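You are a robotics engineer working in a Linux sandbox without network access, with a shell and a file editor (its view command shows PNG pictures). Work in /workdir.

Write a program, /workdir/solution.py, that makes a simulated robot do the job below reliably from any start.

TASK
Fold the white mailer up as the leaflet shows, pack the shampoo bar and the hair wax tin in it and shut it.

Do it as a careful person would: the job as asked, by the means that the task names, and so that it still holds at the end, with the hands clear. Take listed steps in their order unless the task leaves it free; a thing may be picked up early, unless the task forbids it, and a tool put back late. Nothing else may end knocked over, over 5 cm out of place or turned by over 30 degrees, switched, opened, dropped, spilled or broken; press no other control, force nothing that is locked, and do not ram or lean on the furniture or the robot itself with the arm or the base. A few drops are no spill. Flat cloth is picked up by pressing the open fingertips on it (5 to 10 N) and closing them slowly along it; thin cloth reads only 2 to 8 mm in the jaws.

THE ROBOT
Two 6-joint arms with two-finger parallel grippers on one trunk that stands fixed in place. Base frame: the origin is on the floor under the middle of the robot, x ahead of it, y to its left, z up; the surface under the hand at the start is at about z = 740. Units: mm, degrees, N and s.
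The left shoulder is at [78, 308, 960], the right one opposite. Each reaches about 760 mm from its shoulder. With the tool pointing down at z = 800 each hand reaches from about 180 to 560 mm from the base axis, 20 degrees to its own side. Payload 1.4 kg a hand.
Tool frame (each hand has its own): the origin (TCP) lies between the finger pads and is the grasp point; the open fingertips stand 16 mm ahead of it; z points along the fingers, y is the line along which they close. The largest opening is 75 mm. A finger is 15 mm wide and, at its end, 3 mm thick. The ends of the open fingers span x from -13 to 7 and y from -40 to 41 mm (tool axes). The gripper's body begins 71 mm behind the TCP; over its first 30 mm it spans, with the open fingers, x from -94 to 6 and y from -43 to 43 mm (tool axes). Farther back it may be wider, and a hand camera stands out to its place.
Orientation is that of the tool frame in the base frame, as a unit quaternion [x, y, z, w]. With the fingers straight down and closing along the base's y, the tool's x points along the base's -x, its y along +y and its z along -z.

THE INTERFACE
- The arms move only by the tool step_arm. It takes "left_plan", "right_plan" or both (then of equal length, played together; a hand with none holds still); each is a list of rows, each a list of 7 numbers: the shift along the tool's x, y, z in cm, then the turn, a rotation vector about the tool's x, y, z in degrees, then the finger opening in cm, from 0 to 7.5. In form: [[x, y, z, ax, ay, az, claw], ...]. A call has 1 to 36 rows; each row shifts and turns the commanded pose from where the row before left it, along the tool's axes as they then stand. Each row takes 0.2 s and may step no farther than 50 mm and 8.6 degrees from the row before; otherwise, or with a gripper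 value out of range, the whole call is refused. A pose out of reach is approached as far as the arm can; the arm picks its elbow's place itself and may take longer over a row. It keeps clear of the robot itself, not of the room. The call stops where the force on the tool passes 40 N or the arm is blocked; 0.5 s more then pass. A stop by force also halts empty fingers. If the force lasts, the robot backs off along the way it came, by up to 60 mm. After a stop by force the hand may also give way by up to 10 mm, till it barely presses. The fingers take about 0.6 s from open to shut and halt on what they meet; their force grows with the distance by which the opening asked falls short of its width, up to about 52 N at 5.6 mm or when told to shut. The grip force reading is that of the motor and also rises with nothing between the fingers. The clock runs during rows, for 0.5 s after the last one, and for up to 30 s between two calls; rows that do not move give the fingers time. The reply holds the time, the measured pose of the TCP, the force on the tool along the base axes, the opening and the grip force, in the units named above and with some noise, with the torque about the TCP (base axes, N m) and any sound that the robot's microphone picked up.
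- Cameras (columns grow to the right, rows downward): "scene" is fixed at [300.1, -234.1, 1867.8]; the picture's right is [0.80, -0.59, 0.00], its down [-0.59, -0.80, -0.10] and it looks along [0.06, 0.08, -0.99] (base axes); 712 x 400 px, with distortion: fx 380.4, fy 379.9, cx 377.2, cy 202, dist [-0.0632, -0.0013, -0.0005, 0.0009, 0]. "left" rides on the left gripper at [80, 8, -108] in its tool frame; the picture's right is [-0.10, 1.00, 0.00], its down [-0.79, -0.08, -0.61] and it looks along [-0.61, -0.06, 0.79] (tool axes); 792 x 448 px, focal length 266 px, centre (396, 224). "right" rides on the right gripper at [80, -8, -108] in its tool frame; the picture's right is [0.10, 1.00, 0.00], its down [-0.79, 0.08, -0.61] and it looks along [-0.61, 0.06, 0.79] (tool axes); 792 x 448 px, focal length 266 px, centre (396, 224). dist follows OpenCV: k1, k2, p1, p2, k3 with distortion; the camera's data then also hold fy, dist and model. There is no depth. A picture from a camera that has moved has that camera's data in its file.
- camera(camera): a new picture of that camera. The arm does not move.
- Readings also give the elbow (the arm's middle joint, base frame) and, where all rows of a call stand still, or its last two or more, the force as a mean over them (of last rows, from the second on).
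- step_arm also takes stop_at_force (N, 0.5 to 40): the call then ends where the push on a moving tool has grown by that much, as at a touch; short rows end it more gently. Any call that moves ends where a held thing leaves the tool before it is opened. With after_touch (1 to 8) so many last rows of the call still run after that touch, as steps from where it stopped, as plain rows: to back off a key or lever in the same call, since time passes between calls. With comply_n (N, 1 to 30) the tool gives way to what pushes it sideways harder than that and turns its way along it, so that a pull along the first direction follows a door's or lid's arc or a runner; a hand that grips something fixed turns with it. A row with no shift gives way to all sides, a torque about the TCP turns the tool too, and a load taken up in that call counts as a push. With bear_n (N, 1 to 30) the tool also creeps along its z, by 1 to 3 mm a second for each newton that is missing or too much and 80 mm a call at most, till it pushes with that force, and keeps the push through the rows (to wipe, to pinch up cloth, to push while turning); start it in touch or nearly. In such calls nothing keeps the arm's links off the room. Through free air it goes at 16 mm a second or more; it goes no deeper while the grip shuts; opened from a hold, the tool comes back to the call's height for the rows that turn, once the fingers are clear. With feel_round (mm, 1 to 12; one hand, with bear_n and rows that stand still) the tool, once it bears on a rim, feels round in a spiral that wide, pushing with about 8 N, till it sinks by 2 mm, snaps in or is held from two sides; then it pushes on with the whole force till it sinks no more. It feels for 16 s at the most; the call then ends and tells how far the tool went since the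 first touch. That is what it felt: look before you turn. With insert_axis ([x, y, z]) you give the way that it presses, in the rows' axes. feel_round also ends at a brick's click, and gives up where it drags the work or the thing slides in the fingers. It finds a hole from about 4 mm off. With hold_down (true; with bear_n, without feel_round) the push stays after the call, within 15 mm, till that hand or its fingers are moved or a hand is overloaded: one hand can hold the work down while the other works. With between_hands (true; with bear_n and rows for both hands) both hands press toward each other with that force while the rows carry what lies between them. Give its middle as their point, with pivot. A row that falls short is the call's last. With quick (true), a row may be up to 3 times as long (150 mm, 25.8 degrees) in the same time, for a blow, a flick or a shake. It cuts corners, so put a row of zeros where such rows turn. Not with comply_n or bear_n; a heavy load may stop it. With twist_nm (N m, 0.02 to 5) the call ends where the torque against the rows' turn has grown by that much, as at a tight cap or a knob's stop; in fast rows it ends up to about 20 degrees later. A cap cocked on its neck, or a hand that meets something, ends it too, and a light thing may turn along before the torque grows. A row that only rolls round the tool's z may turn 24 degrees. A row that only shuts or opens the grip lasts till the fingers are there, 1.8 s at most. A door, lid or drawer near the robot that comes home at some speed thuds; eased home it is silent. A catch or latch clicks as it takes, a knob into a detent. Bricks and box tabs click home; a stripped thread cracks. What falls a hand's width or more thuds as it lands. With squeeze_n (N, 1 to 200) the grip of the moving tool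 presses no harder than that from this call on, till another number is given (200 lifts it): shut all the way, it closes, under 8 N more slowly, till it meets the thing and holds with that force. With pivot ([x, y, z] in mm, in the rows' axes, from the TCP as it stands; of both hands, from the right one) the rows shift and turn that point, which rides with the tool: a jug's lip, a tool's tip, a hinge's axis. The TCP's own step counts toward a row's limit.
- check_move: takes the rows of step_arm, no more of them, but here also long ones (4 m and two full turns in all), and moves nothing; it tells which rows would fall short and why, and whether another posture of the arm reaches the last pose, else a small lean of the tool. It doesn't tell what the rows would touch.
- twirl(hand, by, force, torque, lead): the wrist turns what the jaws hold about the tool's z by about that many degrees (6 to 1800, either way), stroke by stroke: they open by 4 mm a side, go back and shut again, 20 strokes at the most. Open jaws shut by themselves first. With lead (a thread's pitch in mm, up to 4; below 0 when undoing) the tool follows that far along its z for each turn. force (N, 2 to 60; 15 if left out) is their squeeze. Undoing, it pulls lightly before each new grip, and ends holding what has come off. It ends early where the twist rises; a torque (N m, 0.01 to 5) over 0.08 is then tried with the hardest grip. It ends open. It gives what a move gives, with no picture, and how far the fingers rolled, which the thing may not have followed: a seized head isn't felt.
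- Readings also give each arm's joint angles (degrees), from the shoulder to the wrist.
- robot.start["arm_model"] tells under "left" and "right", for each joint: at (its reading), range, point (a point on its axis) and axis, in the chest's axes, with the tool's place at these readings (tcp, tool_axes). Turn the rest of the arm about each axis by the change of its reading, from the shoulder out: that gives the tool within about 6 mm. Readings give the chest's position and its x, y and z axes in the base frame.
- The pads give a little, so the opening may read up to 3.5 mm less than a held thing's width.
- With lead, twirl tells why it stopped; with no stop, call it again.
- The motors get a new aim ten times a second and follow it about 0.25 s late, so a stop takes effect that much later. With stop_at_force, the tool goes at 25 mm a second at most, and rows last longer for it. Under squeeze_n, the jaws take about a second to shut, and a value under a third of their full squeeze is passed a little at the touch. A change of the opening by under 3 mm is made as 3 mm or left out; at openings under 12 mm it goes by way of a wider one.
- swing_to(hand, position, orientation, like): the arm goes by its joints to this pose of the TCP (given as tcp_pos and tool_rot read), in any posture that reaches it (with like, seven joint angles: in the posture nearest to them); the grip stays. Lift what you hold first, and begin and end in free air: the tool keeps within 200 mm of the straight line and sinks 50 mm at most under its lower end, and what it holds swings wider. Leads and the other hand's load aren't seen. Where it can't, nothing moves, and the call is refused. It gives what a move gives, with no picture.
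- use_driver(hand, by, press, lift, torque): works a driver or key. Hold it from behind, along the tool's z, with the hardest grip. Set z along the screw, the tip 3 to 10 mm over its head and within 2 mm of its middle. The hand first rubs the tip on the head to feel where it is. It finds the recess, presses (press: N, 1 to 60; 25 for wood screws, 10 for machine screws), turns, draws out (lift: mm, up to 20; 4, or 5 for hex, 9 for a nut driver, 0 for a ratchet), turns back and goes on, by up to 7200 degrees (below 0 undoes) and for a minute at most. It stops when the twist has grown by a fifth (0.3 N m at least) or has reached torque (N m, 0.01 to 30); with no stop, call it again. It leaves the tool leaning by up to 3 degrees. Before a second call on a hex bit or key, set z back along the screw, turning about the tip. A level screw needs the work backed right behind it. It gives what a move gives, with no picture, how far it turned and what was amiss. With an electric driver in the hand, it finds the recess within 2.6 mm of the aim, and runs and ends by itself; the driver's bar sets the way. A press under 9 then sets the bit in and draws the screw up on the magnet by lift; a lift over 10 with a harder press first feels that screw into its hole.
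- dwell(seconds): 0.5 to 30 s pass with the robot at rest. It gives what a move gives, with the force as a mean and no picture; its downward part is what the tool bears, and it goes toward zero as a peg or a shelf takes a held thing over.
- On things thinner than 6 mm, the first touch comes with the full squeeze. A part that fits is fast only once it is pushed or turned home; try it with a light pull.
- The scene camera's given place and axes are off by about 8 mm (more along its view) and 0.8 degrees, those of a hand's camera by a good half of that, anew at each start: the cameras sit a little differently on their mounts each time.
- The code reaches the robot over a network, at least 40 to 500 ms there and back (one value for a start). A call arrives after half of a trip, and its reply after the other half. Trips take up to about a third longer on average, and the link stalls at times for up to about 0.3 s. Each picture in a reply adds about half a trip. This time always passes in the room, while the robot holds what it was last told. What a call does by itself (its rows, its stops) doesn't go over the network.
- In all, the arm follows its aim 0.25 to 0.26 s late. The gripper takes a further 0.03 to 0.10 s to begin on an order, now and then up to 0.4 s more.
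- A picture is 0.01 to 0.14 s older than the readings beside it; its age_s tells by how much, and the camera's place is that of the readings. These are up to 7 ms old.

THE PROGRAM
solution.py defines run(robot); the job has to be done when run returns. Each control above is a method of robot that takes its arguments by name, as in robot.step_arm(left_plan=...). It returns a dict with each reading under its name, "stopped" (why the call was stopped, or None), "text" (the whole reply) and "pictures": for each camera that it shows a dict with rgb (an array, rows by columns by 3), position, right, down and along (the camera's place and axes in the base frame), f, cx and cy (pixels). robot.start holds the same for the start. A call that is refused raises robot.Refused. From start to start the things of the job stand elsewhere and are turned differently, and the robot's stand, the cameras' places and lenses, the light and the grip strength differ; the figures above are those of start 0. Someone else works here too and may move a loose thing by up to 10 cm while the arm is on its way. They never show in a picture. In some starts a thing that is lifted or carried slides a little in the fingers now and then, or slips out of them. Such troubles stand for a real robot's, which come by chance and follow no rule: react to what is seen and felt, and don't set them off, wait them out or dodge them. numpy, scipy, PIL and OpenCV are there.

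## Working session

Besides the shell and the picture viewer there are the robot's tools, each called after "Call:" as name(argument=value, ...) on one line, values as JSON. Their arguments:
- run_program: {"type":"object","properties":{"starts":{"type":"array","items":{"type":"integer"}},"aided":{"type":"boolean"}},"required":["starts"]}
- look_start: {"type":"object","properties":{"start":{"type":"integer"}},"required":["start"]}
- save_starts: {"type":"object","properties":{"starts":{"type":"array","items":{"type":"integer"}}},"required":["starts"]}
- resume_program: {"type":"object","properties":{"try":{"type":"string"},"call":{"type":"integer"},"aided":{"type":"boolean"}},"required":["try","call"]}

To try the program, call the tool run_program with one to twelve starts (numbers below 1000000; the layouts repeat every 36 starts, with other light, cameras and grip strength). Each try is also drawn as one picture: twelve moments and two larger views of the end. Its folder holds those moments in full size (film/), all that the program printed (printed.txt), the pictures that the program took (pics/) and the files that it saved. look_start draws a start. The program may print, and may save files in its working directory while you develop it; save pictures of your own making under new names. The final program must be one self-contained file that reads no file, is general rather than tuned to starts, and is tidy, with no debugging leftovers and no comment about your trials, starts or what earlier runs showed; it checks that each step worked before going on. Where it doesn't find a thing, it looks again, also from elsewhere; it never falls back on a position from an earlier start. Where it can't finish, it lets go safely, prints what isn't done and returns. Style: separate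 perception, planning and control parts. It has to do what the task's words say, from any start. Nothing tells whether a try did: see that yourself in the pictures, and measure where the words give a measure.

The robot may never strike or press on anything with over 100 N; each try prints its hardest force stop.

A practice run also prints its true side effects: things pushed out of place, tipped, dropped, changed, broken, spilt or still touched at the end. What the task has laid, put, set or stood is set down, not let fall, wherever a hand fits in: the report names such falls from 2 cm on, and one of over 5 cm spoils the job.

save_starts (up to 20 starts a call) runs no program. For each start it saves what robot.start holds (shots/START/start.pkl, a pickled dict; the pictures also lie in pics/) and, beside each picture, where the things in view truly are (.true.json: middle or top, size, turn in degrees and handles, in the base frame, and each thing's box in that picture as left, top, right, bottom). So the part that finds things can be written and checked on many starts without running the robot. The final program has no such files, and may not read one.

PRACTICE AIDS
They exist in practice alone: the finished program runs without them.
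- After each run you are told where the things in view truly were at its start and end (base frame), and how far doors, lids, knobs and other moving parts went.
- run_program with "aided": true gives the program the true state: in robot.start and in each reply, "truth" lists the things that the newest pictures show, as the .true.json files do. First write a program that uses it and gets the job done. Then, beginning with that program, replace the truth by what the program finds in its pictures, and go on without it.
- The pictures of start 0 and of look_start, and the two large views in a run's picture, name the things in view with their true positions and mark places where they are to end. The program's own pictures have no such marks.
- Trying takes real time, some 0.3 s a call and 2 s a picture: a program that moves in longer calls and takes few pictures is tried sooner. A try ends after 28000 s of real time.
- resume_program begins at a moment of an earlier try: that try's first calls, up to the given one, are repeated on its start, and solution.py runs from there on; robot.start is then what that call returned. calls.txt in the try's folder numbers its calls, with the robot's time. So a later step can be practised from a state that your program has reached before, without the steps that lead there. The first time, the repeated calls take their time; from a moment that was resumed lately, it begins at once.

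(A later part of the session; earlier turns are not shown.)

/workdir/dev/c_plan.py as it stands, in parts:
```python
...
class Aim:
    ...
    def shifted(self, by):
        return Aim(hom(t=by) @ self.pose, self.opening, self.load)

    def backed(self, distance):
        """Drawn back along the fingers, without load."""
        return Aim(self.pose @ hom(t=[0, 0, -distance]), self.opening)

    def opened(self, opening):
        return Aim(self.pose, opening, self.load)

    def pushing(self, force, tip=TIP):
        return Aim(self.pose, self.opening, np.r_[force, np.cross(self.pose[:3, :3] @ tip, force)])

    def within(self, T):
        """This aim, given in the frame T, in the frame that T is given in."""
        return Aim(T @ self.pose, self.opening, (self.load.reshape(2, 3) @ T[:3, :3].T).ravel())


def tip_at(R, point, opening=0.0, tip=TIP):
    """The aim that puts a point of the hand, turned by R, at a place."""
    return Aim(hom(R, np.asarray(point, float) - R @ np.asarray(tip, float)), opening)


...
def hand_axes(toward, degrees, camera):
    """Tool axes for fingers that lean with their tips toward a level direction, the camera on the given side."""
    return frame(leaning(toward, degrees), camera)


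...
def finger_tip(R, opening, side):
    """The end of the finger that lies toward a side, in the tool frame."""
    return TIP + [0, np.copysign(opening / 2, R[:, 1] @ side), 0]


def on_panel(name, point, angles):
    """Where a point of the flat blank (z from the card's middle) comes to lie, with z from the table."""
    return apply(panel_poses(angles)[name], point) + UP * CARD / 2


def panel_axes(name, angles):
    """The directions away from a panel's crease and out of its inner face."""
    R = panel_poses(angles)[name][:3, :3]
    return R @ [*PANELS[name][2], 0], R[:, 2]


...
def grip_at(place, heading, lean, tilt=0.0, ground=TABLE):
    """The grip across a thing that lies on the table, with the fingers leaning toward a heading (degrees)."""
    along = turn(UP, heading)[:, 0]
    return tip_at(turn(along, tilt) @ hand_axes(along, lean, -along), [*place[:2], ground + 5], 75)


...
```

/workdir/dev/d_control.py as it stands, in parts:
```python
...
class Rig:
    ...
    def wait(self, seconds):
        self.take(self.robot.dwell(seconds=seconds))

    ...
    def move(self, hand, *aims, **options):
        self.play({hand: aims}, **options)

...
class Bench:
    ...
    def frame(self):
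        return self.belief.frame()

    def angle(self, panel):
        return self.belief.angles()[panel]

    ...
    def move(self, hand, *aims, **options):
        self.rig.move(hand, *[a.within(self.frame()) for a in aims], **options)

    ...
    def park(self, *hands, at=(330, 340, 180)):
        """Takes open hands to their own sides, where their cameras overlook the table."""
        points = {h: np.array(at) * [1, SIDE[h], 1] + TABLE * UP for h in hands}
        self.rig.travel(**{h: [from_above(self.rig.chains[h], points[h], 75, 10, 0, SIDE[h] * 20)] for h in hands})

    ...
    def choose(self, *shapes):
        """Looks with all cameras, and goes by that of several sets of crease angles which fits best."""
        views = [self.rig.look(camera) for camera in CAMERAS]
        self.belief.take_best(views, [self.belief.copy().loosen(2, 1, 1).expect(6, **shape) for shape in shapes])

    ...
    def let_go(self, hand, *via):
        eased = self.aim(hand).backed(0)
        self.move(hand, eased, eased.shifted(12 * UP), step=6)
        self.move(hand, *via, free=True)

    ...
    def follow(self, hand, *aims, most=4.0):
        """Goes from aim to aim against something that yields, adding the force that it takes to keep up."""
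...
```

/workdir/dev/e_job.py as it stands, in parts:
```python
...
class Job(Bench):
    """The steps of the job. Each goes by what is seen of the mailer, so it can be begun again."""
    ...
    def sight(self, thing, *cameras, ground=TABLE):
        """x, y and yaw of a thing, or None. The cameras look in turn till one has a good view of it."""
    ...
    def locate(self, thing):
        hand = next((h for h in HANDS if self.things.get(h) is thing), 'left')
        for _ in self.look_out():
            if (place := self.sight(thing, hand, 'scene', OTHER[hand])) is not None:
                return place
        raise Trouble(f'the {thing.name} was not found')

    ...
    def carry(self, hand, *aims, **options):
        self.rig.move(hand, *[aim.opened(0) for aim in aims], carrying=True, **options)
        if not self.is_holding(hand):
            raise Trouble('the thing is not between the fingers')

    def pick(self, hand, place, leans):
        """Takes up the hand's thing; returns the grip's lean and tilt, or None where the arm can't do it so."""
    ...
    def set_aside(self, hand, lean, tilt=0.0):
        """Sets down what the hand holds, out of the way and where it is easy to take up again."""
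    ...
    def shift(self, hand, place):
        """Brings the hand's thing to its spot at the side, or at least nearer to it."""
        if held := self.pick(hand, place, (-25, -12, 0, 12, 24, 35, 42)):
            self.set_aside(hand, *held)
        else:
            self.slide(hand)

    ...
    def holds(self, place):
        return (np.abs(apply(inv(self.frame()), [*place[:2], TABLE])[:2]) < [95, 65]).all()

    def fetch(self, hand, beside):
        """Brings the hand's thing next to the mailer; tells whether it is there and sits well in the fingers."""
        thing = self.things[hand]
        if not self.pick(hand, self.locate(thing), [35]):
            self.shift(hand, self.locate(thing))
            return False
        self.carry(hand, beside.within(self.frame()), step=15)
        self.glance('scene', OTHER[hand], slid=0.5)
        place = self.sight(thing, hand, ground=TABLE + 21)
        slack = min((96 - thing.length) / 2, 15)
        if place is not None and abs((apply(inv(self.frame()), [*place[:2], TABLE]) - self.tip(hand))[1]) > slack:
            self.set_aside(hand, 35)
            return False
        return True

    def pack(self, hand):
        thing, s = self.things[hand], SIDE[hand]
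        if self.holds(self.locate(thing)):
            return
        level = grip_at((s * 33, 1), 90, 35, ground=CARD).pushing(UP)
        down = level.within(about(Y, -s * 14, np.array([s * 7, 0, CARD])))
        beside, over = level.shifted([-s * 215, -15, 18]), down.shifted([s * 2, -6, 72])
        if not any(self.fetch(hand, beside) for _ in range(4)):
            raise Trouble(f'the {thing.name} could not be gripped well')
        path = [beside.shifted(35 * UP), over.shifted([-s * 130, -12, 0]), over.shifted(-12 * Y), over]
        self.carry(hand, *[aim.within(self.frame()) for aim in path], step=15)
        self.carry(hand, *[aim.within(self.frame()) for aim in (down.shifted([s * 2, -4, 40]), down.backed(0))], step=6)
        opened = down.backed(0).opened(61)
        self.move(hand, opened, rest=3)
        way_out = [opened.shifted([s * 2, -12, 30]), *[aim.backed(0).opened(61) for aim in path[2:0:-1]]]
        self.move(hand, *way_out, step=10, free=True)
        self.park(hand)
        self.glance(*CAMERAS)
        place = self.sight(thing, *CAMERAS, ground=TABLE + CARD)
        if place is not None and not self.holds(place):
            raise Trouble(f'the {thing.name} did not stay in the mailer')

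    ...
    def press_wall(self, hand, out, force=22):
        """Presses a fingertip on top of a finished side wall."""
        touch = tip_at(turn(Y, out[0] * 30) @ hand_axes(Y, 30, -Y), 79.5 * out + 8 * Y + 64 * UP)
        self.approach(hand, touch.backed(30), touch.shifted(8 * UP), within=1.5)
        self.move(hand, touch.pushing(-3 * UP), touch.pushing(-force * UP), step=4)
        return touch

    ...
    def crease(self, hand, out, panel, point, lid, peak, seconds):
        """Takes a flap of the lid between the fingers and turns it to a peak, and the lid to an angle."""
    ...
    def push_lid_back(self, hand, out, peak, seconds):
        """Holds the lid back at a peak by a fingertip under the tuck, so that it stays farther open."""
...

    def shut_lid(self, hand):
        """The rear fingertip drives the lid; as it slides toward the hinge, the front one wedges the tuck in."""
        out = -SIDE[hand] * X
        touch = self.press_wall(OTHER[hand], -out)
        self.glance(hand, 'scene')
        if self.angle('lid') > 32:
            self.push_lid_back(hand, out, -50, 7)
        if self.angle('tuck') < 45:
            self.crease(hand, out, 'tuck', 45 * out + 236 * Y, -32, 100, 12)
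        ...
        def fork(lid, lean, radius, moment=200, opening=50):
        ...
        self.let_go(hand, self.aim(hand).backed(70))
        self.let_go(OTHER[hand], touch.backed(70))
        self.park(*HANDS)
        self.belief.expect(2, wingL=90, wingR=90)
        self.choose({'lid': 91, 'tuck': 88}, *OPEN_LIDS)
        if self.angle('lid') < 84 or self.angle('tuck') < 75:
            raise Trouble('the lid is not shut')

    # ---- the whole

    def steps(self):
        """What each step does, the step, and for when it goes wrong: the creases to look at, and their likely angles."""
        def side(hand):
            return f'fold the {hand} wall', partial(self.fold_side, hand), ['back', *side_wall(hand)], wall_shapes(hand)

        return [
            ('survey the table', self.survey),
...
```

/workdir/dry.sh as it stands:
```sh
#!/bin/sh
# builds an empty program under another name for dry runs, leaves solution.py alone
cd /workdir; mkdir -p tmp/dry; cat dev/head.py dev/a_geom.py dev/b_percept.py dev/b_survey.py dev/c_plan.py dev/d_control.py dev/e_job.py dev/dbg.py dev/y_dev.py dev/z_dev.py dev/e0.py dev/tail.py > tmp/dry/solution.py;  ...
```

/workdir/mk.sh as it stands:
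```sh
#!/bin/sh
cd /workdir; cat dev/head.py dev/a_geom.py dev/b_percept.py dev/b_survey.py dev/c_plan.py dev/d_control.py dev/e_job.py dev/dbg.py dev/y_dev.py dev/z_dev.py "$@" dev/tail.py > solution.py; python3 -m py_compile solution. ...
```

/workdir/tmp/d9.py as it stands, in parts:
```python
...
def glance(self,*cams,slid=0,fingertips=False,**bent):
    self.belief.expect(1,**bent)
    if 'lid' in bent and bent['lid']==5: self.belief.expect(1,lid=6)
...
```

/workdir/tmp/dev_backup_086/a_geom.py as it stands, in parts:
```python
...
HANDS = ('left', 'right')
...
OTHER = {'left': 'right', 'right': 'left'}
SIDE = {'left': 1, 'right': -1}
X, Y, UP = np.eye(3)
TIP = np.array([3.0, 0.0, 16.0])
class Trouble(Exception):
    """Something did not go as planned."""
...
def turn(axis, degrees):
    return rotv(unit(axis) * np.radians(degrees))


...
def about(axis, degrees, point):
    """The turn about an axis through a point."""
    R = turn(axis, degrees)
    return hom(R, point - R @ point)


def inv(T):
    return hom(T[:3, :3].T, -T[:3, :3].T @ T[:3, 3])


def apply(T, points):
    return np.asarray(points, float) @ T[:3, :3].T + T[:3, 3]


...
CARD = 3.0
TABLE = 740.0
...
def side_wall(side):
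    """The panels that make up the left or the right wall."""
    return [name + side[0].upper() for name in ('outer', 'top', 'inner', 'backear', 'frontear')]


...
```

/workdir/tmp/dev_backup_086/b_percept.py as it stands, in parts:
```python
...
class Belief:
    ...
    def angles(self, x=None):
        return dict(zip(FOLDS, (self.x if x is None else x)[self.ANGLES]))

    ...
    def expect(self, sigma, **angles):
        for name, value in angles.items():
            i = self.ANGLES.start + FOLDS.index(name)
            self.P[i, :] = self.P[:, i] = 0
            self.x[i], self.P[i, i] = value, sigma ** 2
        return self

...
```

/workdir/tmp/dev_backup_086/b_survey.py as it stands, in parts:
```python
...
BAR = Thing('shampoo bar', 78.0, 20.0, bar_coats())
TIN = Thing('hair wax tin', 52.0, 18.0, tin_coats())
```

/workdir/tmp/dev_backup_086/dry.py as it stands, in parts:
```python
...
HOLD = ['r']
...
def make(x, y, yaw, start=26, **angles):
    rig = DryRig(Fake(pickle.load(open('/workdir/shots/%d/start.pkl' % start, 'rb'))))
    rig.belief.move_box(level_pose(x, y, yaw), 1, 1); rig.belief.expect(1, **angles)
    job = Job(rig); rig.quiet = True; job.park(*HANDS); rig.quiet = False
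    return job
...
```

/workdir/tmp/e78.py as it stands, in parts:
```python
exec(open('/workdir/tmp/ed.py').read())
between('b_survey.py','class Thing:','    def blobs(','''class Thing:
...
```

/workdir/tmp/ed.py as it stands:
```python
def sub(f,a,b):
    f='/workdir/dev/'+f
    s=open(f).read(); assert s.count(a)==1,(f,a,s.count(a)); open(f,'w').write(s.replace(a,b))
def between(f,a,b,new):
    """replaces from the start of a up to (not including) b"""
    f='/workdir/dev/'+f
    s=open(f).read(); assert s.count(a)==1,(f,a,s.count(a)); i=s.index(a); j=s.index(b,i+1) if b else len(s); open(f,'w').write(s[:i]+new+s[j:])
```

```bash
cd /workdir && cat tmp/ed.py && sed -n 60,120p dev/c_plan.py && cat tmp/d18.py && cat tmp/d9.py
```

```text
def sub(f,a,b):
    f='/workdir/dev/'+f
    s=open(f).read(); assert s.count(a)==1,(f,a,s.count(a)); open(f,'w').write(s.replace(a,b))
def between(f,a,b,new):
    """replaces from the start of a up to (not including) b"""
    f='/workdir/dev/'+f
    s=open(f).read(); assert s.count(a)==1,(f,a,s.count(a)); i=s.index(a); j=s.index(b,i+1) if b else len(s); open(f,'w').write(s[:i]+new+s[j:])
def over_lid(near):
    """The way by which a hand comes over the raised lid from behind it, with its camera toward 'near'."""
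    return [tip_at(hand_axes(-near, 40, near), 20 * near + [0, y, 238]) for y in (140, 70, 0)]


def finger_tip(R, opening, side):
    """The end of the finger that lies toward a side, in the tool frame."""
    return TIP + [0, np.copysign(opening / 2, R[:, 1] @ side), 0]


def on_panel(name, point, angles):
    """Where a point of the flat blank (z from the card's middle) comes to lie, with z from the table."""
    return apply(panel_poses(angles)[name], point) + UP * CARD / 2


def panel_axes(name, angles):
    """The directions away from a panel's crease and out of its inner face."""
    R = panel_poses(angles)[name][:3, :3]
    return R @ [*PANELS[name][2], 0], R[:, 2]


class Stroke:
    """The way of a fingertip that pushes a panel round its crease from outside."""
    STANDOFF = 3.0

    def __init__(self, panel, radius, offset, axes, angles, yielding=lambda angle: {}):
        """The tip is 'radius' from the crease and 'offset' along it. For each angle 'axes' gives the tool's
        axes and 'yielding' the angles of other creases that give way."""
        self.panel, self.radius, self.axes, self.angles, self.yielding = panel, radius, axes, dict(angles), yielding
        _, point, out, _ = PANELS[panel]
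        self.hinge = np.array([*point, 0.0]) + offset * np.abs([out[1], out[0], 0])
        self.point = self.hinge + radius * np.array([*out, 0]) - UP * self.STANDOFF

    def state(self, angle):
        return {**self.angles, **self.yielding(angle), self.panel: angle}

    def aim(self, angle, moment=0.0):
        state = self.state(angle)
        aim = tip_at(self.axes(angle), on_panel(self.panel, self.point, state))
        return aim.pushing(panel_axes(self.panel, state)[1] * moment / self.radius)

    def aims(self, first, last, first_moment=0.0, last_moment=0.0):
        n = int(abs(last - first) / 8) + 2
        return [self.aim(*v) for v in np.linspace([first, first_moment], [last, last_moment], n)[1:]]

    def angle_at(self, tip, near):
        """The panel's angle, somewhere near the given one, when the fingertip is at this place."""
        out, normal = panel_axes(self.panel, self.state(near))
        arm = tip - on_panel(self.panel, self.hinge, self.state(near))
        return near + np.degrees(np.arctan2(arm @ normal, arm @ out) + self.STANDOFF / self.radius)


def wall_shapes(side):
    """How a side wall that is not locked comes to lie when let go: from flat to rolled in."""
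    return [dict(zip(side_wall(side), angles)) for angles in [(2, 3, 3), (38, 5, 5), (48, 30, 30), (52, 53, 62), (90, 80, 100)]]


OPEN_LIDS = [{'lid': lid, 'tuck': tuck} for lid in (0, 20, 38, 55, 70) for tuck in (12, 35, 57)]


def outward(chain, point):
s=open('/workdir/tmp/d9.py').read(); exec(s[:s.index('for x,yaw in')])
Job.choose=lambda self,*s: self.belief.expect(1,**s[0])
B=dict(front=90,back=88,lid=5)
for hand in HANDS:
  t=hand[0].upper()
  for sh,x in ((wall_shapes(hand)[3],415),(wall_shapes(hand)[3],392)):
    print('=====',hand,sh)
    job=make(x,0,-90,**B,**sh,**{'backear'+t:91,'frontear'+t:91}); HOLD[0]=OTHER[hand][0]
    Job.lock_wall=lambda self,*a: setattr(self.rig,"clicked",True)
    job.fold_side(hand)
print('===== lean')
job=make(415,0,-90,front=90,back=89,lid=8,**dict.fromkeys(side_wall('left'),90)); HOLD[0]='r'; job.lean_lid_back()
A=dict(front=90,back=90,wingL=90,wingR=90,**dict.fromkeys(side_wall('left')+side_wall('right'),90))
for x,lid,tuck in ((415,56,12),(395,-9,58)):
    print('=====',x,lid)
    job=make(x,0,-90,lid=lid,tuck=tuck,**A); HOLD[0]='r'
    job.shut_lid('left')
exec(open('/workdir/dev/dry.py').read())
import sys
LOW=[]
_ag=all_gaps
def all_gaps(rig,T,q,w,M,angles,hands):
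    for h in hands:
        P=apply(T[h],hand_model(h,w[h])[0][::20]); 
        P=np.vstack([P]+[p-r*UP for p,r in rod_points(rig.chains[h].rods(q[h]))])
        LOW.append(P[P[:,2]<TABLE+32])
    return _ag(rig,T,q,w,M,angles,hands)
def low(tag):
    P=np.vstack(LOW); print('LOW',tag,ints(P.min(0)[:2]),ints(P.max(0)[:2])); LOW.clear()
def glance(self,*cams,slid=0,fingertips=False,**bent):
    self.belief.expect(1,**bent)
    if 'lid' in bent and bent['lid']==5: self.belief.expect(1,lid=6)
Job.glance=glance
for x,yaw in ((351,179),(393,179),(425,1)):
    print('=====',x,yaw)
    job=make(x,0,yaw); job.near_edge=x-150; job.leaflet=x+225
    job.raise_back(); low('back'); job.raise_front(); low('front'); job.face_front(); low('turn')
```

```bash
cd /workdir && python3 - <<'EOF'
exec(open('/workdir/tmp/ed.py').read())
between('e_job.py','    def fetch(self, hand, beside):','        path = [beside.shifted(35 * UP)','''    def fetch(self, hand, beside):
        """Brings the hand's thing next to the mailer; returns how far toward the back it sits in the fingers."""
        thing = self.things[hand]
        for _ in range(4):
            if not self.pick(hand, self.locate(thing), [35]):
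                self.shift(hand, self.locate(thing))
                continue
            self.carry(hand, beside.within(self.frame()), step=15)
            self.glance('scene', OTHER[hand], slid=0.5)
            place = self.sight(thing, hand, ground=TABLE + 21)
            offset = 0.0 if place is None else (apply(inv(self.frame()), [*place[:2], TABLE]) - self.tip(hand))[1]
            if abs(offset) < 14:
                return offset
            self.set_aside(hand, 35)
        raise Trouble(f'the {thing.name} could not be gripped well')

    def pack(self, hand):
        """Lays the hand's thing in the far half of the mailer, clear of where the tuck comes down."""
        thing, s = self.things[hand], SIDE[hand]
        if self.holds(self.locate(thing)):
            return
        level = grip_at((s * 33, 5), 90, 35, ground=CARD).pushing(UP)
        beside = level.shifted([-s * 215, -19, 18])
        down = level.shifted(-0.8 * self.fetch(hand, beside) * Y).within(about(Y, -s * 14, np.array([s * 7, 0, CARD])))
        over = down.shifted([s * 2, -6, 72])
''')
sub('c_plan.py',"OPEN_LIDS = [",'''def fork(out, angles, lid, lean, radius, moment=200, opening=50):
    """Open fingers that come from one side: the rear tip pushes on the lid, so far from its hinge, while the
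    front one bears on the tuck."""
    R = turn(X, lean) @ hand_axes(-out, 52, out)
    state = {**angles, 'back': 91, 'lid': lid}
    along, normal = panel_axes('lid', state)
    hinge = on_panel('lid', -28 * out + 112.5 * Y - CARD / 2 * UP, state)
    tip = finger_tip(R, opening, Y) + 3 * X
    aim = tip_at(R, hinge + radius * along, opening, tip)
    front = apply(aim.pose, tip * [1, -1, 1]) - hinge
    if opening < 70 and lid < 66:
        wedged = np.degrees(np.arctan2(front @ normal - CARD / 2, front @ along - 99.5)) - 2
        state['tuck'] = max(wedged, angles['tuck'])
    push = panel_axes('tuck', state)[1] * min(3 * (state['tuck'] - angles['tuck']), 130) / 38
    return aim.pushing(push + normal * (moment - np.cross(front, push)[0]) / radius)


OPEN_LIDS = [''')
between('e_job.py','    def shut_lid(self, hand):','    # ---- the whole','''    def tuck_in(self, hand, out):
        """The rear fingertip drives the lid; as it slides toward the hinge, the front one wedges the tuck in."""
        if self.angle('lid') > 32:
            self.push_lid_back(hand, out, -50, 7)
        if self.angle('tuck') < 45:
            self.crease(hand, out, 'tuck', 45 * out + 236 * Y, -32, 100, 12)
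        at, begin = partial(fork, out, self.belief.angles()), self.angle('lid')
        lean = np.interp(begin, [8, 25], [-8, -26])
        first, over = at(begin - 7, lean, 89, 0, 75), at(30, -31, 88)
        self.place(hand, first.shifted(5 * UP + 140 * out), first, step=30, within=2)
        self.follow(hand, at(begin, lean - 5, 89, 90, 75), over.opened(75), over)
        self.follow(hand, at(32, -11, 86), at(36, -6, 75), at(41, -1, 65), at(45, 4, 55, opening=47))
        self.follow(hand, *[at(lid, max(lid - 42, 7), 47, opening=43) for lid in (47, 51, 57, 64)])
        self.follow(hand, at(67, 22, 64), at(73, 22, 77), at(82, 22, 79))

    def shut_lid(self, hand):
        out = -SIDE[hand] * X
        touch = self.press_wall(OTHER[hand], -out)
        self.glance(hand, 'scene')
        at = partial(fork, out, self.belief.angles())
        if self.angle('lid') < 72 or self.angle('tuck') < 75:
            self.tuck_in(hand, out)
        else:
            self.place(hand, at(67, 22, 79, 0).backed(100), at(67, 22, 79, 0), within=2)
        self.move(hand, at(90, 22, 79, 250), step=6)
        for moment in (650, 1300):
            self.move(hand, at(90, 22, 79, moment), step=6)
            if home := self.tip(hand)[2] < apply(self.aim(hand).pose, TIP)[2] + 1:
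                break
        self.rig.wait(8)
        clear = self.aim(hand).backed(0).shifted(12 * UP).opened(75)
        self.let_go(hand, clear, clear.backed(70))
        self.let_go(OTHER[hand], touch.backed(70))
        self.park(*HANDS)
        self.belief.expect(2, wingL=90, wingR=90)
        self.choose({'lid': 91, 'tuck': 88}, *OPEN_LIDS)
        if not home or self.angle('lid') < 78 or self.angle('tuck') < 75:
            raise Trouble('the lid is not shut')

''')
EOF
cat > tmp/d19.py <<'EOF'
s=open('/workdir/tmp/d9.py').read(); exec(s[:s.index('for x,yaw in')])
Job.choose=lambda self,*s: self.belief.expect(1,**s[0])
A=dict(front=90,back=90,wingL=90,wingR=90,**dict.fromkeys(side_wall('left')+side_wall('right'),90))
for x,lid,tuck in ((415,81,97),(395,-9,58)):
    print('=====',x,lid)
    job=make(x,0,-90,lid=lid,tuck=tuck,**A); HOLD[0]='r'
    try: job.shut_lid('left')
    except Trouble as t: print(t)
EOF
./dry.sh tmp/d19.py; ls tmp/d*.py; grep -l "pack" tmp/d*.py
```

```text
===== 415 81
===== 395 -9
shut_lid/tuck_in:2079  margin 26 l j4@0 | l:body-tuck 5@1
tuck_in/follow:87      margin 30 l j5@1 | l:f4-tuck -9@1 l:f1-tuck -9@2 l:f4-lid 4@1
tuck_in/follow:87      margin 41 l j5@0 | l:f4-tuck -10@0 l:body-tuck -10@1 l:f3-tuck -3@3
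tuck_in/follow:87      margin 43 l j3@3 | l:f4-tuck -2@0
tmp/d1.py
tmp/d10.py
tmp/d11.py
tmp/d12.py
tmp/d13.py
tmp/d14.py
tmp/d15.py
tmp/d16.py
tmp/d17.py
tmp/d18.py
tmp/d19.py
tmp/d2.py
tmp/d3.py
tmp/d4.py
tmp/d5.py
tmp/d6.py
tmp/d7.py
tmp/d8.py
tmp/d9.py
tmp/dry_old.py
tmp/d11.py
```

```bash
cd /workdir && cat tmp/d11.py; sed -n 1,88p dev/dry.py
```

```text
s=open('/workdir/tmp/d9.py').read(); exec(s[:s.index('for x,yaw in')])
def low(tag):
    if LOW and sum(map(len,LOW)): P=np.vstack(LOW); print('LOW',tag,ints(P.min(0)[:2]),ints(P.max(0)[:2]))
    LOW.clear()
A=dict(front=90,back=90,lid=float(sys.argv[1]))
for t in 'LR': A.update({'outer'+t:90,'top'+t:81,'inner'+t:98,'backear'+t:90,'frontear'+t:90})
Job.sight=lambda self,thing,*c,ground=TABLE: np.array([480,460 if thing is BAR else -460,0.]) if ground==TABLE else None
def carry(self,hand,*aims,**o): self.rig.move(hand,*[a.opened(51) for a in aims])
Job.carry=carry
for x in map(float,sys.argv[2:]):
    print('=====',x)
    job=make(x,0,-90,**A); job.things={'left':BAR,'right':TIN}; HOLD[0]='x'
    for h in HANDS: job.pack(h)
    for h in ('right','left'):
        HOLD[0]=OTHER[h][0]
        try: job.fold_flaps(h)
        except Trouble as e: print(e)
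        low(h)
    job.belief.expect(1,lid=-8,tuck=59)
    job.shut_lid('left')
"""Kinematic dry run: prints the smallest joint margin and gaps for every play."""
import sys, pickle; sys.path.insert(0, '/workdir/tmp/dry')
import solution as S
from solution import *
def seg(P, a, b):
    d = b - a; u = np.clip((P - a) @ d / (d @ d), 0, 1)
    return np.linalg.norm(P - a - u[:, None] * d, axis=1)
def rod_points(rods): return [(a + np.linspace(0, 1, 12)[:, None] * (b - a), r) for a, b, r in rods]
_G2 = {n: np.vstack([g[::5], EDGE_AT[EDGE_PANEL == NAMES.index(n)]]) for n, g in S._G.items()}
def all_gaps(rig, T, q, w, M, angles, hands):
    out = {}
    PP = panel_poses(angles); pts = {n: apply(M, apply(PP[n], _G2[n]) + [0, 0, 1.5]) for n in NAMES}
    rods = {h: rig.chains[h].rods(q[h]) for h in HANDS}
    cloud = {h: apply(T[h], hand_model(h, w[h])[0][::6]) for h in HANDS}
    for h in hands:
        c = h[0] + ':'
        for n, P in pts.items():
            if np.linalg.norm(P - apply(T[h], [-20, 0, -80]), axis=1).min() < 150:
                d, a, i = hand_dist(h, T[h], w[h], P); out[c + a + '-' + n] = d - 1.5
            out[c + 'rod-' + n] = min((seg(P, a, b) - r).min() for a, b, r in rods[h]) - 1.5
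        part = hand_model(h, w[h])[1][::6]
        out[c + 'body-table'] = cloud[h][part >= 10, 2].min() - TABLE
        box = lambda P: np.linalg.norm(np.maximum(0, np.c_[P[:, 0] - 175, 795 - P[:, 2], P[:, 2] - 925]), axis=1).min()
        out[c + 'beam'] = min([box(cloud[h])] + [box(P) - r for P, r in rod_points(rods[h])]) - 5
    if np.linalg.norm(T['left'][:3, 3] - T['right'][:3, 3]) < 420:
        d, a, i = hand_dist('left', T['left'], w['left'], cloud['right']); out['HANDS ' + a + '-' + PARTS[hand_model('right', w['right'])[1][::6][i]]] = d - 10
        out['RODS'] = min([(seg(cloud[o], a, b) - r).min() for h, o in (HANDS, HANDS[::-1]) for a, b, r in rods[h]] + [(seg(P, a, b) - r - r2).min() for a, b, r in rods['left'] for P, r2 in rod_points(rods['right'])]) - 10
    return out
_aim = Stroke.aim
def aim2(self, angle, moment=0.0):
    a = _aim(self, angle, moment); a.state = self.state(angle); return a
Stroke.aim = aim2
_within = Aim.within
def within2(self, T):
    a = _within(self, T)
    if hasattr(self, 'state'): a.state = self.state
    return a
Aim.within = within2
HOLD = ['r']
class Fake:
    n = 0; t = 0
    def __init__(s, start): s.start = start; s.truth = []
    def dwell(s, **k): pass
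class DryRig(Rig):
    limit = 6; quiet = False
    def tool(self, h):
        return self.arms[h].aim.pose if self.arms[h].aim else Rig.tool(self, h)
    def wait(self, s): pass
    def place(self, hand, *aims, within=1.0, **o): return self.move(hand, *aims, **o)
    def play(self, paths, step=20, swing=6, **o):
        import inspect
        names = [f.function for f in inspect.stack()[1:9] if f.function not in ('move', 'place', 'play', 'travel', 'approach', 'carry', 'park')]
        line = [f.lineno for f in inspect.stack()[1:9] if f.function not in ('move', 'place', 'play', 'travel', 'approach', 'carry', 'park')][0]
        M = Mf(self); worst = {}; mar = (999,)
        for k, goals in enumerate(zip(*paths.values())):
            begin = {h: self.arms[h].aim for h in paths}
            n = max(1, int(max(max(apart(begin[h].pose, g.pose)[0] / 20, apart(begin[h].pose, g.pose)[1] / 10) for h, g in zip(paths, goals))))
            for i in range(n):
                st = self.belief.angles()
                for h, g in zip(paths, goals):
                    a = begin[h].toward(g, (i + 1) / n); c = self.chains[h]
                    q, short = c.solve(a.pose, self.arms[h].q); self.arms[h].q = q; self.arms[h].aim = a
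                    qc = q + c.jacobian(q).T @ a.load / Arm.STIFFNESS
                    m = np.degrees(np.minimum(qc - c.limits[:, 0], c.limits[:, 1] - qc)); mar = min(mar, (m.min() - short, h[0], int(m.argmin()) + 1, k))
                    if hasattr(g, 'state'):
                        s0 = getattr(begin[h], 'state', g.state)
                        st.update({p: s0.get(p, v) + (v - s0.get(p, v)) * (i + 1) / n for p, v in g.state.items()})
                        if i == n - 1: a.state = g.state
                if not self.quiet:
                    G = all_gaps(self, {h: self.arms[h].aim.pose for h in HANDS}, {h: self.arms[h].q for h in HANDS}, {h: self.arms[h].aim.opening for h in HANDS}, M, st, HANDS if any(hasattr(g, 'state') for g in goals) else paths)
                    for key, d in G.items():
                        if d < self.limit and d < worst.get(key, (99,))[0]: worst[key] = (d, k)
        self.worst_margin = min(getattr(self, 'worst_margin', (999,)), (*mar, names[0] + ':%d' % line))
        if not self.quiet:
            txt = ' '.join('%s %.0f@%d' % (key, *v) for key, v in sorted(worst.items(), key=lambda kv: kv[1]) if not ('f0' in key and v[0] > -3.5) and not (key[2:4] in ('f1','f2','f4') and key[0] == HOLD[0] and key.endswith(('earR', 'front'))))
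            if txt or mar[0] < 15: print('%-22s' % ('/'.join(names[:2][::-1]) + ':%d' % line), 'margin %.0f %s j%d@%d |' % mar, txt)
        return True
def make(x, y, yaw, start=26, **angles):
    rig = DryRig(Fake(pickle.load(open('/workdir/shots/%d/start.pkl' % start, 'rb'))))
    rig.belief.move_box(level_pose(x, y, yaw), 1, 1); rig.belief.expect(1, **angles)
    job = Job(rig); rig.quiet = True; job.park(*HANDS); rig.quiet = False
    return job
S.log = lambda *a, **k: None
def glance(self, *cams, slid=0, fingertips=False, **bent):
    self.belief.expect(1, **bent)
Job.glance = glance
def follow(self, hand, *aims, **k): self.move(hand, *aims)
Job.follow = follow
```

```bash
cd /workdir && cat > tmp/d20.py <<'EOF'
s=open('/workdir/tmp/d11.py').read(); exec(s[:s.index('for x in map')])
_f=Job.fetch
for off in (-12,0,12):
  Job.fetch=lambda self,h,b: (_f(self,h,b),off)[1]
  for x in (392,425):
    print('=====',x,off)
    job=make(x,0,-90,**A); job.things={'left':BAR,'right':TIN}; HOLD[0]='x'
    for h in HANDS: job.pack(h)
EOF
./dry.sh tmp/d20.py 5
```

```text
===== 392 -12
<module>/pack:1638     margin 35 l j3@0 | l:body-tuck -5@3 l:f4-tuck 4@2 l:f3-tuck 4@2
<module>/pack:1639     margin 64 l j3@1 | l:f4-lid -5@1 l:f4-tuck -5@0 l:body-tuck 6@1
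<module>/pack:1641     margin 64 l j3@0 | l:f4-lid -5@0 l:body-tuck 6@0
<module>/pack:1643     margin 42 l j3@2 | l:f3-tuck 2@0 l:f4-lid 2@0 l:f4-tuck 4@1 l:f3-lid 5@1
<module>/pack:1638     margin 35 r j3@0 | r:f4-tuck -5@3 r:f3-tuck 4@2
<module>/pack:1639     margin 64 r j3@1 | r:f4-lid -5@1 r:f4-tuck -4@0 r:body-tuck 6@1
<module>/pack:1641     margin 64 r j3@0 | r:f4-lid -5@0 r:body-tuck 6@0
<module>/pack:1643     margin 42 r j3@2 | r:f4-tuck 2@0 r:f4-lid 2@0 r:f3-tuck 3@1 r:f3-lid 5@1
===== 425 -12
<module>/pack:1638     margin 42 l j3@0 | l:body-tuck -5@3 l:f4-tuck 4@2 l:f3-tuck 4@2
<module>/pack:1639     margin 71 l j3@1 | l:f4-lid -5@1 l:f4-tuck -5@0 l:body-tuck 6@1
<module>/pack:1641     margin 71 l j3@0 | l:f4-lid -5@0 l:body-tuck 6@0
<module>/pack:1643     margin 49 l j3@2 | l:f3-tuck 2@0 l:f4-lid 2@0 l:f4-tuck 4@1 l:f3-lid 5@1
<module>/pack:1638     margin 42 r j3@0 | r:f4-tuck -5@3 r:f3-tuck 4@2
<module>/pack:1639     margin 71 r j3@1 | r:f4-lid -5@1 r:f4-tuck -4@0 r:body-tuck 6@1
<module>/pack:1641     margin 71 r j3@0 | r:f4-lid -5@0 r:body-tuck 6@0
<module>/pack:1643     margin 49 r j3@2 | r:f4-tuck 2@0 r:f4-lid 2@0 r:f3-tuck 3@1 r:f3-lid 5@1
===== 392 0
<module>/pack:1638     margin 35 l j3@0 | l:f3-tuck 2@3
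<module>/pack:1639     margin 62 l j3@1 | l:f4-lid 2@1 l:f3-lid 3@1 l:f4-tuck 3@0 l:body-tuck 4@1 l:f4-front 5@1
<module>/pack:1641     margin 62 l j3@0 | l:f4-lid 2@0 l:f4-front 5@0
<module>/pack:1638     margin 35 r j3@0 | r:f3-tuck 2@3
<module>/pack:1639     margin 62 r j3@1 | r:f4-lid 3@1 r:f3-lid 3@1 r:f4-tuck 3@0 r:body-tuck 4@1 r:f4-front 5@1
<module>/pack:1641     margin 62 r j3@0 | r:f3-lid 2@0 r:f4-front 5@0
===== 425 0
<module>/pack:1638     margin 42 l j3@0 | l:f3-tuck 2@3
<module>/pack:1639     margin 69 l j3@1 | l:f4-lid 2@1 l:f3-lid 3@1 l:f4-tuck 3@0 l:body-tuck 4@1 l:f4-front 5@1
<module>/pack:1641     margin 69 l j3@0 | l:f4-lid 2@0 l:f4-front 5@0
<module>/pack:1638     margin 42 r j3@0 | r:f3-tuck 2@3
<module>/pack:1639     margin 69 r j3@1 | r:f4-lid 3@1 r:f3-lid 3@1 r:f4-tuck 3@0 r:body-tuck 4@1 r:f4-front 5@1
<module>/pack:1641     margin 69 r j3@0 | r:f3-lid 2@0 r:f4-front 5@0
===== 392 12
<module>/pack:1639     margin 60 l j3@1 | l:f4-front -2@1
<module>/pack:1641     margin 60 l j3@0 | l:f4-front -2@0
<module>/pack:1639     margin 60 r j3@1 | r:f4-front -2@1
<module>/pack:1641     margin 60 r j3@0 | r:f4-front -2@0
===== 425 12
<module>/pack:1639     margin 67 l j3@1 | l:f4-front -2@1
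<module>/pack:1641     margin 67 l j3@0 | l:f4-front -2@0
<module>/pack:1639     margin 67 r j3@1 | r:f4-front -2@1
<module>/pack:1641     margin 67 r j3@0 | r:f4-front -2@0
```

```bash
cd /workdir && echo '{"troubles": 5, "minutes": 90}' > tmp/plan.json; ./mk.sh && cp -r dev tmp/dev_backup_089
```

```text
(no output)
```

Call:
run_program(starts=[140,151,152,153,154,155,156,157,158,159,160,161], aided=true)

```text
start 140: the program ran to its end; ended at 996 s after 545 calls; force stops 0; side effects: none; picture: runs/089_start140/film.png
truly, at the start (base frame, mm): white mailer middle [401.0, 131.0, 741.0], turned -74.0 degrees; shampoo bar middle [530.0, 534.0, 750.0], turned -167.0 degrees; white mailer inside top [405.0, 132.0, 743.0], turned -74.0 degrees; hair wax tin middle [529.0, -151.0, 749.0], turned 48.0 degrees; white mailer left inner wall middle [352.0, 305.0, 741.0], turned to -0.0 degrees (shut 90.0, open 0.0); white mailer left wall top middle [361.0, 274.0, 741.0], turned to -0.0 degrees (shut 90.0, open 0.0); white mailer left front ear middle [296.0, 208.0, 741.0], turned to -0.0 degrees (shut 90.0, open 0.0); white mailer left outer wall middle [370.0, 241.0, 741.0], turned to -0.0 degrees (shut 90.0, open 0.0); white mailer left back ear middle [451.0, 252.0, 741.0], turned to 0.0 degrees (shut 90.0, open 0.0); white mailer right inner wall middle [450.0, -43.0, 741.0], turned to -0.0 degrees (shut 90.0, open 0.0)
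truly, at the end (base frame, mm): white mailer left wall top middle [416.0, 77.0, 802.0], turned to 93.9 degrees (shut 90.0, open 0.0); white mailer right wall top middle [417.0, -83.0, 802.0], turned to 93.9 degrees (shut 90.0, open 0.0); white mailer left outer wall middle [416.0, 81.0, 772.0], turned to 89.6 degrees (shut 90.0, open 0.0); white mailer right outer wall middle [417.0, -87.0, 772.0], turned to 89.6 degrees (shut 90.0, open 0.0); white mailer left inner wall middle [416.0, 73.0, 772.0], turned to 85.4 degrees (shut 90.0, open 0.0); white mailer left lid wing middle [417.0, 69.0, 778.0], turned to 89.0 degrees (shut 90.0, open 0.0); white mailer right inner wall middle [417.0, -79.0, 772.0], turned to 85.4 degrees (shut 90.0, open 0.0); white mailer right lid wing middle [418.0, -75.0, 778.0], turned to 89.5 degrees (shut 90.0, open 0.0); white mailer lid middle [417.0, -3.0, 800.0], turned to 91.5 degrees (shut 90.0, open 0.0); white mailer front wall middle [364.0, -3.0, 772.0], turned to 89.3 degrees (shut 90.0, open 0.0); white mailer back wall middle [467.0, -3.0, 772.0], turned to 91.1 degrees (shut 90.0, open 0.0)
truly, parts that move: white mailer left inner wall turns from 90 (shut) to 0 (open) degrees: -0 at the start, -0 to 112.9 on the way, 85.4 at the end; white mailer left wall top turns from 90 (shut) to 0 (open) degrees: -0 at the start, -0 to 94.1 on the way, 93.9 at the end; white mailer left front ear turns from 90 (shut) to 0 (open) degrees: -0 at the start, -18.3 to 165.4 on the way, 89.8 at the end; white mailer left outer wall turns from 90 (shut) to 0 (open) degrees: -0 at the start, -0 to 90.5 on the way, 89.6 at the end; white mailer left back ear turns from 90 (shut) to 0 (open) degrees: 0 at the start, -13.3 to 165.6 on the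 way, 89.7 at the end; white mailer right inner wall turns from 90 (shut) to 0 (open) degrees: -0 at the start, -0 to 109.1 on the way, 85.4 at the end; white mailer left lid wing turns from 90 (shut) to 0 (open) degrees: 0 at the start, 0 to 145.3 on the way, 89 at the end; white mailer front wall turns from 90 (shut) to 0 (open) degrees: 0 at the start, 0 to 143 on the way, 89.3 at the end

start 151: the program ran to its end; ended at 968 s after 568 calls; force stops 0; side effects: none; picture: runs/089_start151/film.png
truly, at the start (base frame, mm): white mailer middle [458.0, -86.0, 741.0], turned -103.0 degrees; shampoo bar middle [485.0, 300.0, 750.0], turned -66.0 degrees; white mailer inside top [462.0, -87.0, 743.0], turned -103.0 degrees; hair wax tin middle [530.0, -364.0, 749.0], turned 44.0 degrees; white mailer left front ear middle [403.0, 32.0, 741.0], turned to -0.0 degrees (shut 90.0, open 0.0); white mailer left inner wall middle [499.0, 90.0, 741.0], turned to -0.0 degrees (shut 90.0, open 0.0); white mailer left wall top middle [492.0, 58.0, 741.0], turned to -0.0 degrees (shut 90.0, open 0.0); white mailer left outer wall middle [484.0, 25.0, 741.0], turned to -0.0 degrees (shut 90.0, open 0.0); white mailer front wall middle [378.0, -67.0, 741.0], turned to 0.0 degrees (shut 90.0, open 0.0); white mailer left back ear middle [560.0, -5.0, 741.0], turned to 0.0 degrees (shut 90.0, open 0.0); white mailer right front ear middle [356.0, -167.0, 741.0], turned to -0.0 degrees (shut 90.0, open 0.0); white mailer back wall middle [538.0, -105.0, 741.0], turned to -0.0 degrees (shut 90.0, open 0.0); white mailer right outer wall middle [431.0, -197.0, 741.0], turned to -0.0 degrees (shut 90.0, open 0.0); white mailer right inner wall middle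 [416.0, -262.0, 741.0], turned to -0.0 degrees (shut 90.0, open 0.0); white mailer left lid wing middle [637.0, -32.0, 741.0], turned to 0.0 degrees (shut 90.0, open 0.0); white mailer right wall top middle [424.0, -230.0, 741.0], turned to -0.0 degrees (shut 90.0, open 0.0)
truly, at the end (base frame, mm): white mailer left wall top middle [420.0, 84.0, 803.0], turned to 89.9 degrees (shut 90.0, open 0.0); white mailer right wall top middle [418.0, -77.0, 802.0], turned to 94.1 degrees (shut 90.0, open 0.0); white mailer left outer wall middle [420.0, 87.0, 772.0], turned to 89.5 degrees (shut 90.0, open 0.0); white mailer left inner wall middle [420.0, 80.0, 773.0], turned to 89.4 degrees (shut 90.0, open 0.0); white mailer left lid wing middle [421.0, 76.0, 778.0], turned to 89.0 degrees (shut 90.0, open 0.0); white mailer right outer wall middle [418.0, -80.0, 772.0], turned to 89.6 degrees (shut 90.0, open 0.0); white mailer right inner wall middle [418.0, -73.0, 772.0], turned to 85.2 degrees (shut 90.0, open 0.0); white mailer right lid wing middle [420.0, -68.0, 778.0], turned to 91.0 degrees (shut 90.0, open 0.0); white mailer lid middle [420.0, 4.0, 800.0], turned to 91.5 degrees (shut 90.0, open 0.0); white mailer front wall middle [367.0, 4.0, 772.0], turned to 89.3 degrees (shut 90.0, open 0.0); white mailer back wall middle [470.0, 3.0, 772.0], turned to 91.1 degrees (shut 90.0, open 0.0)
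truly, parts that move: white mailer left front ear turns from 90 (shut) to 0 (open) degrees: -0 at the start, -8.7 to 165.1 on the way, 89.6 at the end; white mailer left inner wall turns from 90 (shut) to 0 (open) degrees: -0 at the start, -0 to 112.7 on the way, 89.4 at the end; white mailer left wall top turns from 90 (shut) to 0 (open) degrees: -0 at the start, -0 to 96.4 on the way, 89.9 at the end; white mailer left outer wall turns from 90 (shut) to 0 (open) degrees: -0 at the start, -0 to 90.5 on the way, 89.5 at the end; white mailer front wall turns from 90 (shut) to 0 (open) degrees: 0 at the start, 0 to 139 on the way, 89.3 at the end; white mailer left back ear turns from 90 (shut) to 0 (open) degrees: 0 at the start, -19.9 to 165.3 on the way, 89.5 at the end; white mailer right front ear turns from 90 (shut) to 0 (open) degrees: -0 at the start, -8.7 to 164.3 on the way, 90 at the end; white mailer back wall turns from 90 (shut) to 0 (open) degrees: -0 at the start, -0 to 143.6 on the way, 91.1 at the end

start 152: the program ran to its end; ended at 1249 s after 563 calls; force stops 0; side effects: none; picture: runs/089_start152/film.png
truly, at the start (base frame, mm): white mailer middle [409.0, 152.0, 741.0], turned 38.0 degrees; shampoo bar middle [612.0, 349.0, 750.0], turned 52.0 degrees; white mailer inside top [407.0, 155.0, 743.0], turned 38.0 degrees; hair wax tin middle [521.0, -376.0, 749.0], turned -35.0 degrees; white mailer tuck flap middle [263.0, 341.0, 741.0], turned to -0.0 degrees (shut 90.0, open 0.0); white mailer right lid wing middle [384.0, 338.0, 741.0], turned to 0.0 degrees (shut 90.0, open 0.0); white mailer lid middle [310.0, 280.0, 741.0], turned to -0.0 degrees (shut 90.0, open 0.0); white mailer right back ear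 middle [441.0, 278.0, 741.0], turned to 0.0 degrees (shut 90.0, open 0.0); white mailer left lid wing middle [235.0, 222.0, 741.0], turned to 0.0 degrees (shut 90.0, open 0.0); white mailer back wall middle [359.0, 217.0, 741.0], turned to -0.0 degrees (shut 90.0, open 0.0)
truly, at the end (base frame, mm): white mailer left wall top middle [406.0, 81.0, 802.0], turned to 93.8 degrees (shut 90.0, open 0.0); white mailer right wall top middle [411.0, -79.0, 802.0], turned to 94.0 degrees (shut 90.0, open 0.0); white mailer left outer wall middle [406.0, 84.0, 772.0], turned to 89.6 degrees (shut 90.0, open 0.0); white mailer right outer wall middle [411.0, -82.0, 772.0], turned to 89.6 degrees (shut 90.0, open 0.0); white mailer left inner wall middle [406.0, 77.0, 772.0], turned to 85.5 degrees (shut 90.0, open 0.0); white mailer left lid wing middle [408.0, 73.0, 778.0], turned to 90.2 degrees (shut 90.0, open 0.0); white mailer right inner wall middle [411.0, -75.0, 772.0], turned to 85.3 degrees (shut 90.0, open 0.0); white mailer right lid wing middle [412.0, -71.0, 778.0], turned to 90.9 degrees (shut 90.0, open 0.0); white mailer lid middle [409.0, 1.0, 800.0], turned to 91.4 degrees (shut 90.0, open 0.0); white mailer front wall middle [357.0, -1.0, 772.0], turned to 89.3 degrees (shut 90.0, open 0.0); white mailer back wall middle [459.0, 3.0, 772.0], turned to 91.1 degrees (shut 90.0, open 0.0)
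truly, parts that move: white mailer tuck flap turns from 90 (shut) to 0 (open) degrees: -0 at the start, -1.3 to 130.3 on the way, 88.2 at the end; white mailer right lid wing turns from 90 (shut) to 0 (open) degrees: 0 at the start, -1.8 to 153.2 on the way, 90.9 at the end; white mailer lid turns from 90 (shut) to 0 (open) degrees: -0 at the start, -21.6 to 91.5 on the way, 91.4 at the end; white mailer right back ear turns from 90 (shut) to 0 (open) degrees: 0 at the start, -24.8 to 172 on the way, 91.1 at the end; white mailer left lid wing turns from 90 (shut) to 0 (open) degrees: 0 at the start, 0 to 152.1 on the way, 90.2 at the end; white mailer back wall turns from 90 (shut) to 0 (open) degrees: -0 at the start, -0 to 145.4 on the way, 91.1 at the end; white mailer left back ear turns from 90 (shut) to 0 (open) degrees: 0 at the start, -24.8 to 164.2 on the way, 89.4 at the end; white mailer right outer wall turns from 90 (shut) to 0 (open) degrees: -0 at the start, -0 to 90.4 on the way, 89.6 at the end

start 153: the program ran to its end; ended at 1004 s after 588 calls; force stops 0; side effects: none; picture: runs/089_start153/film.png
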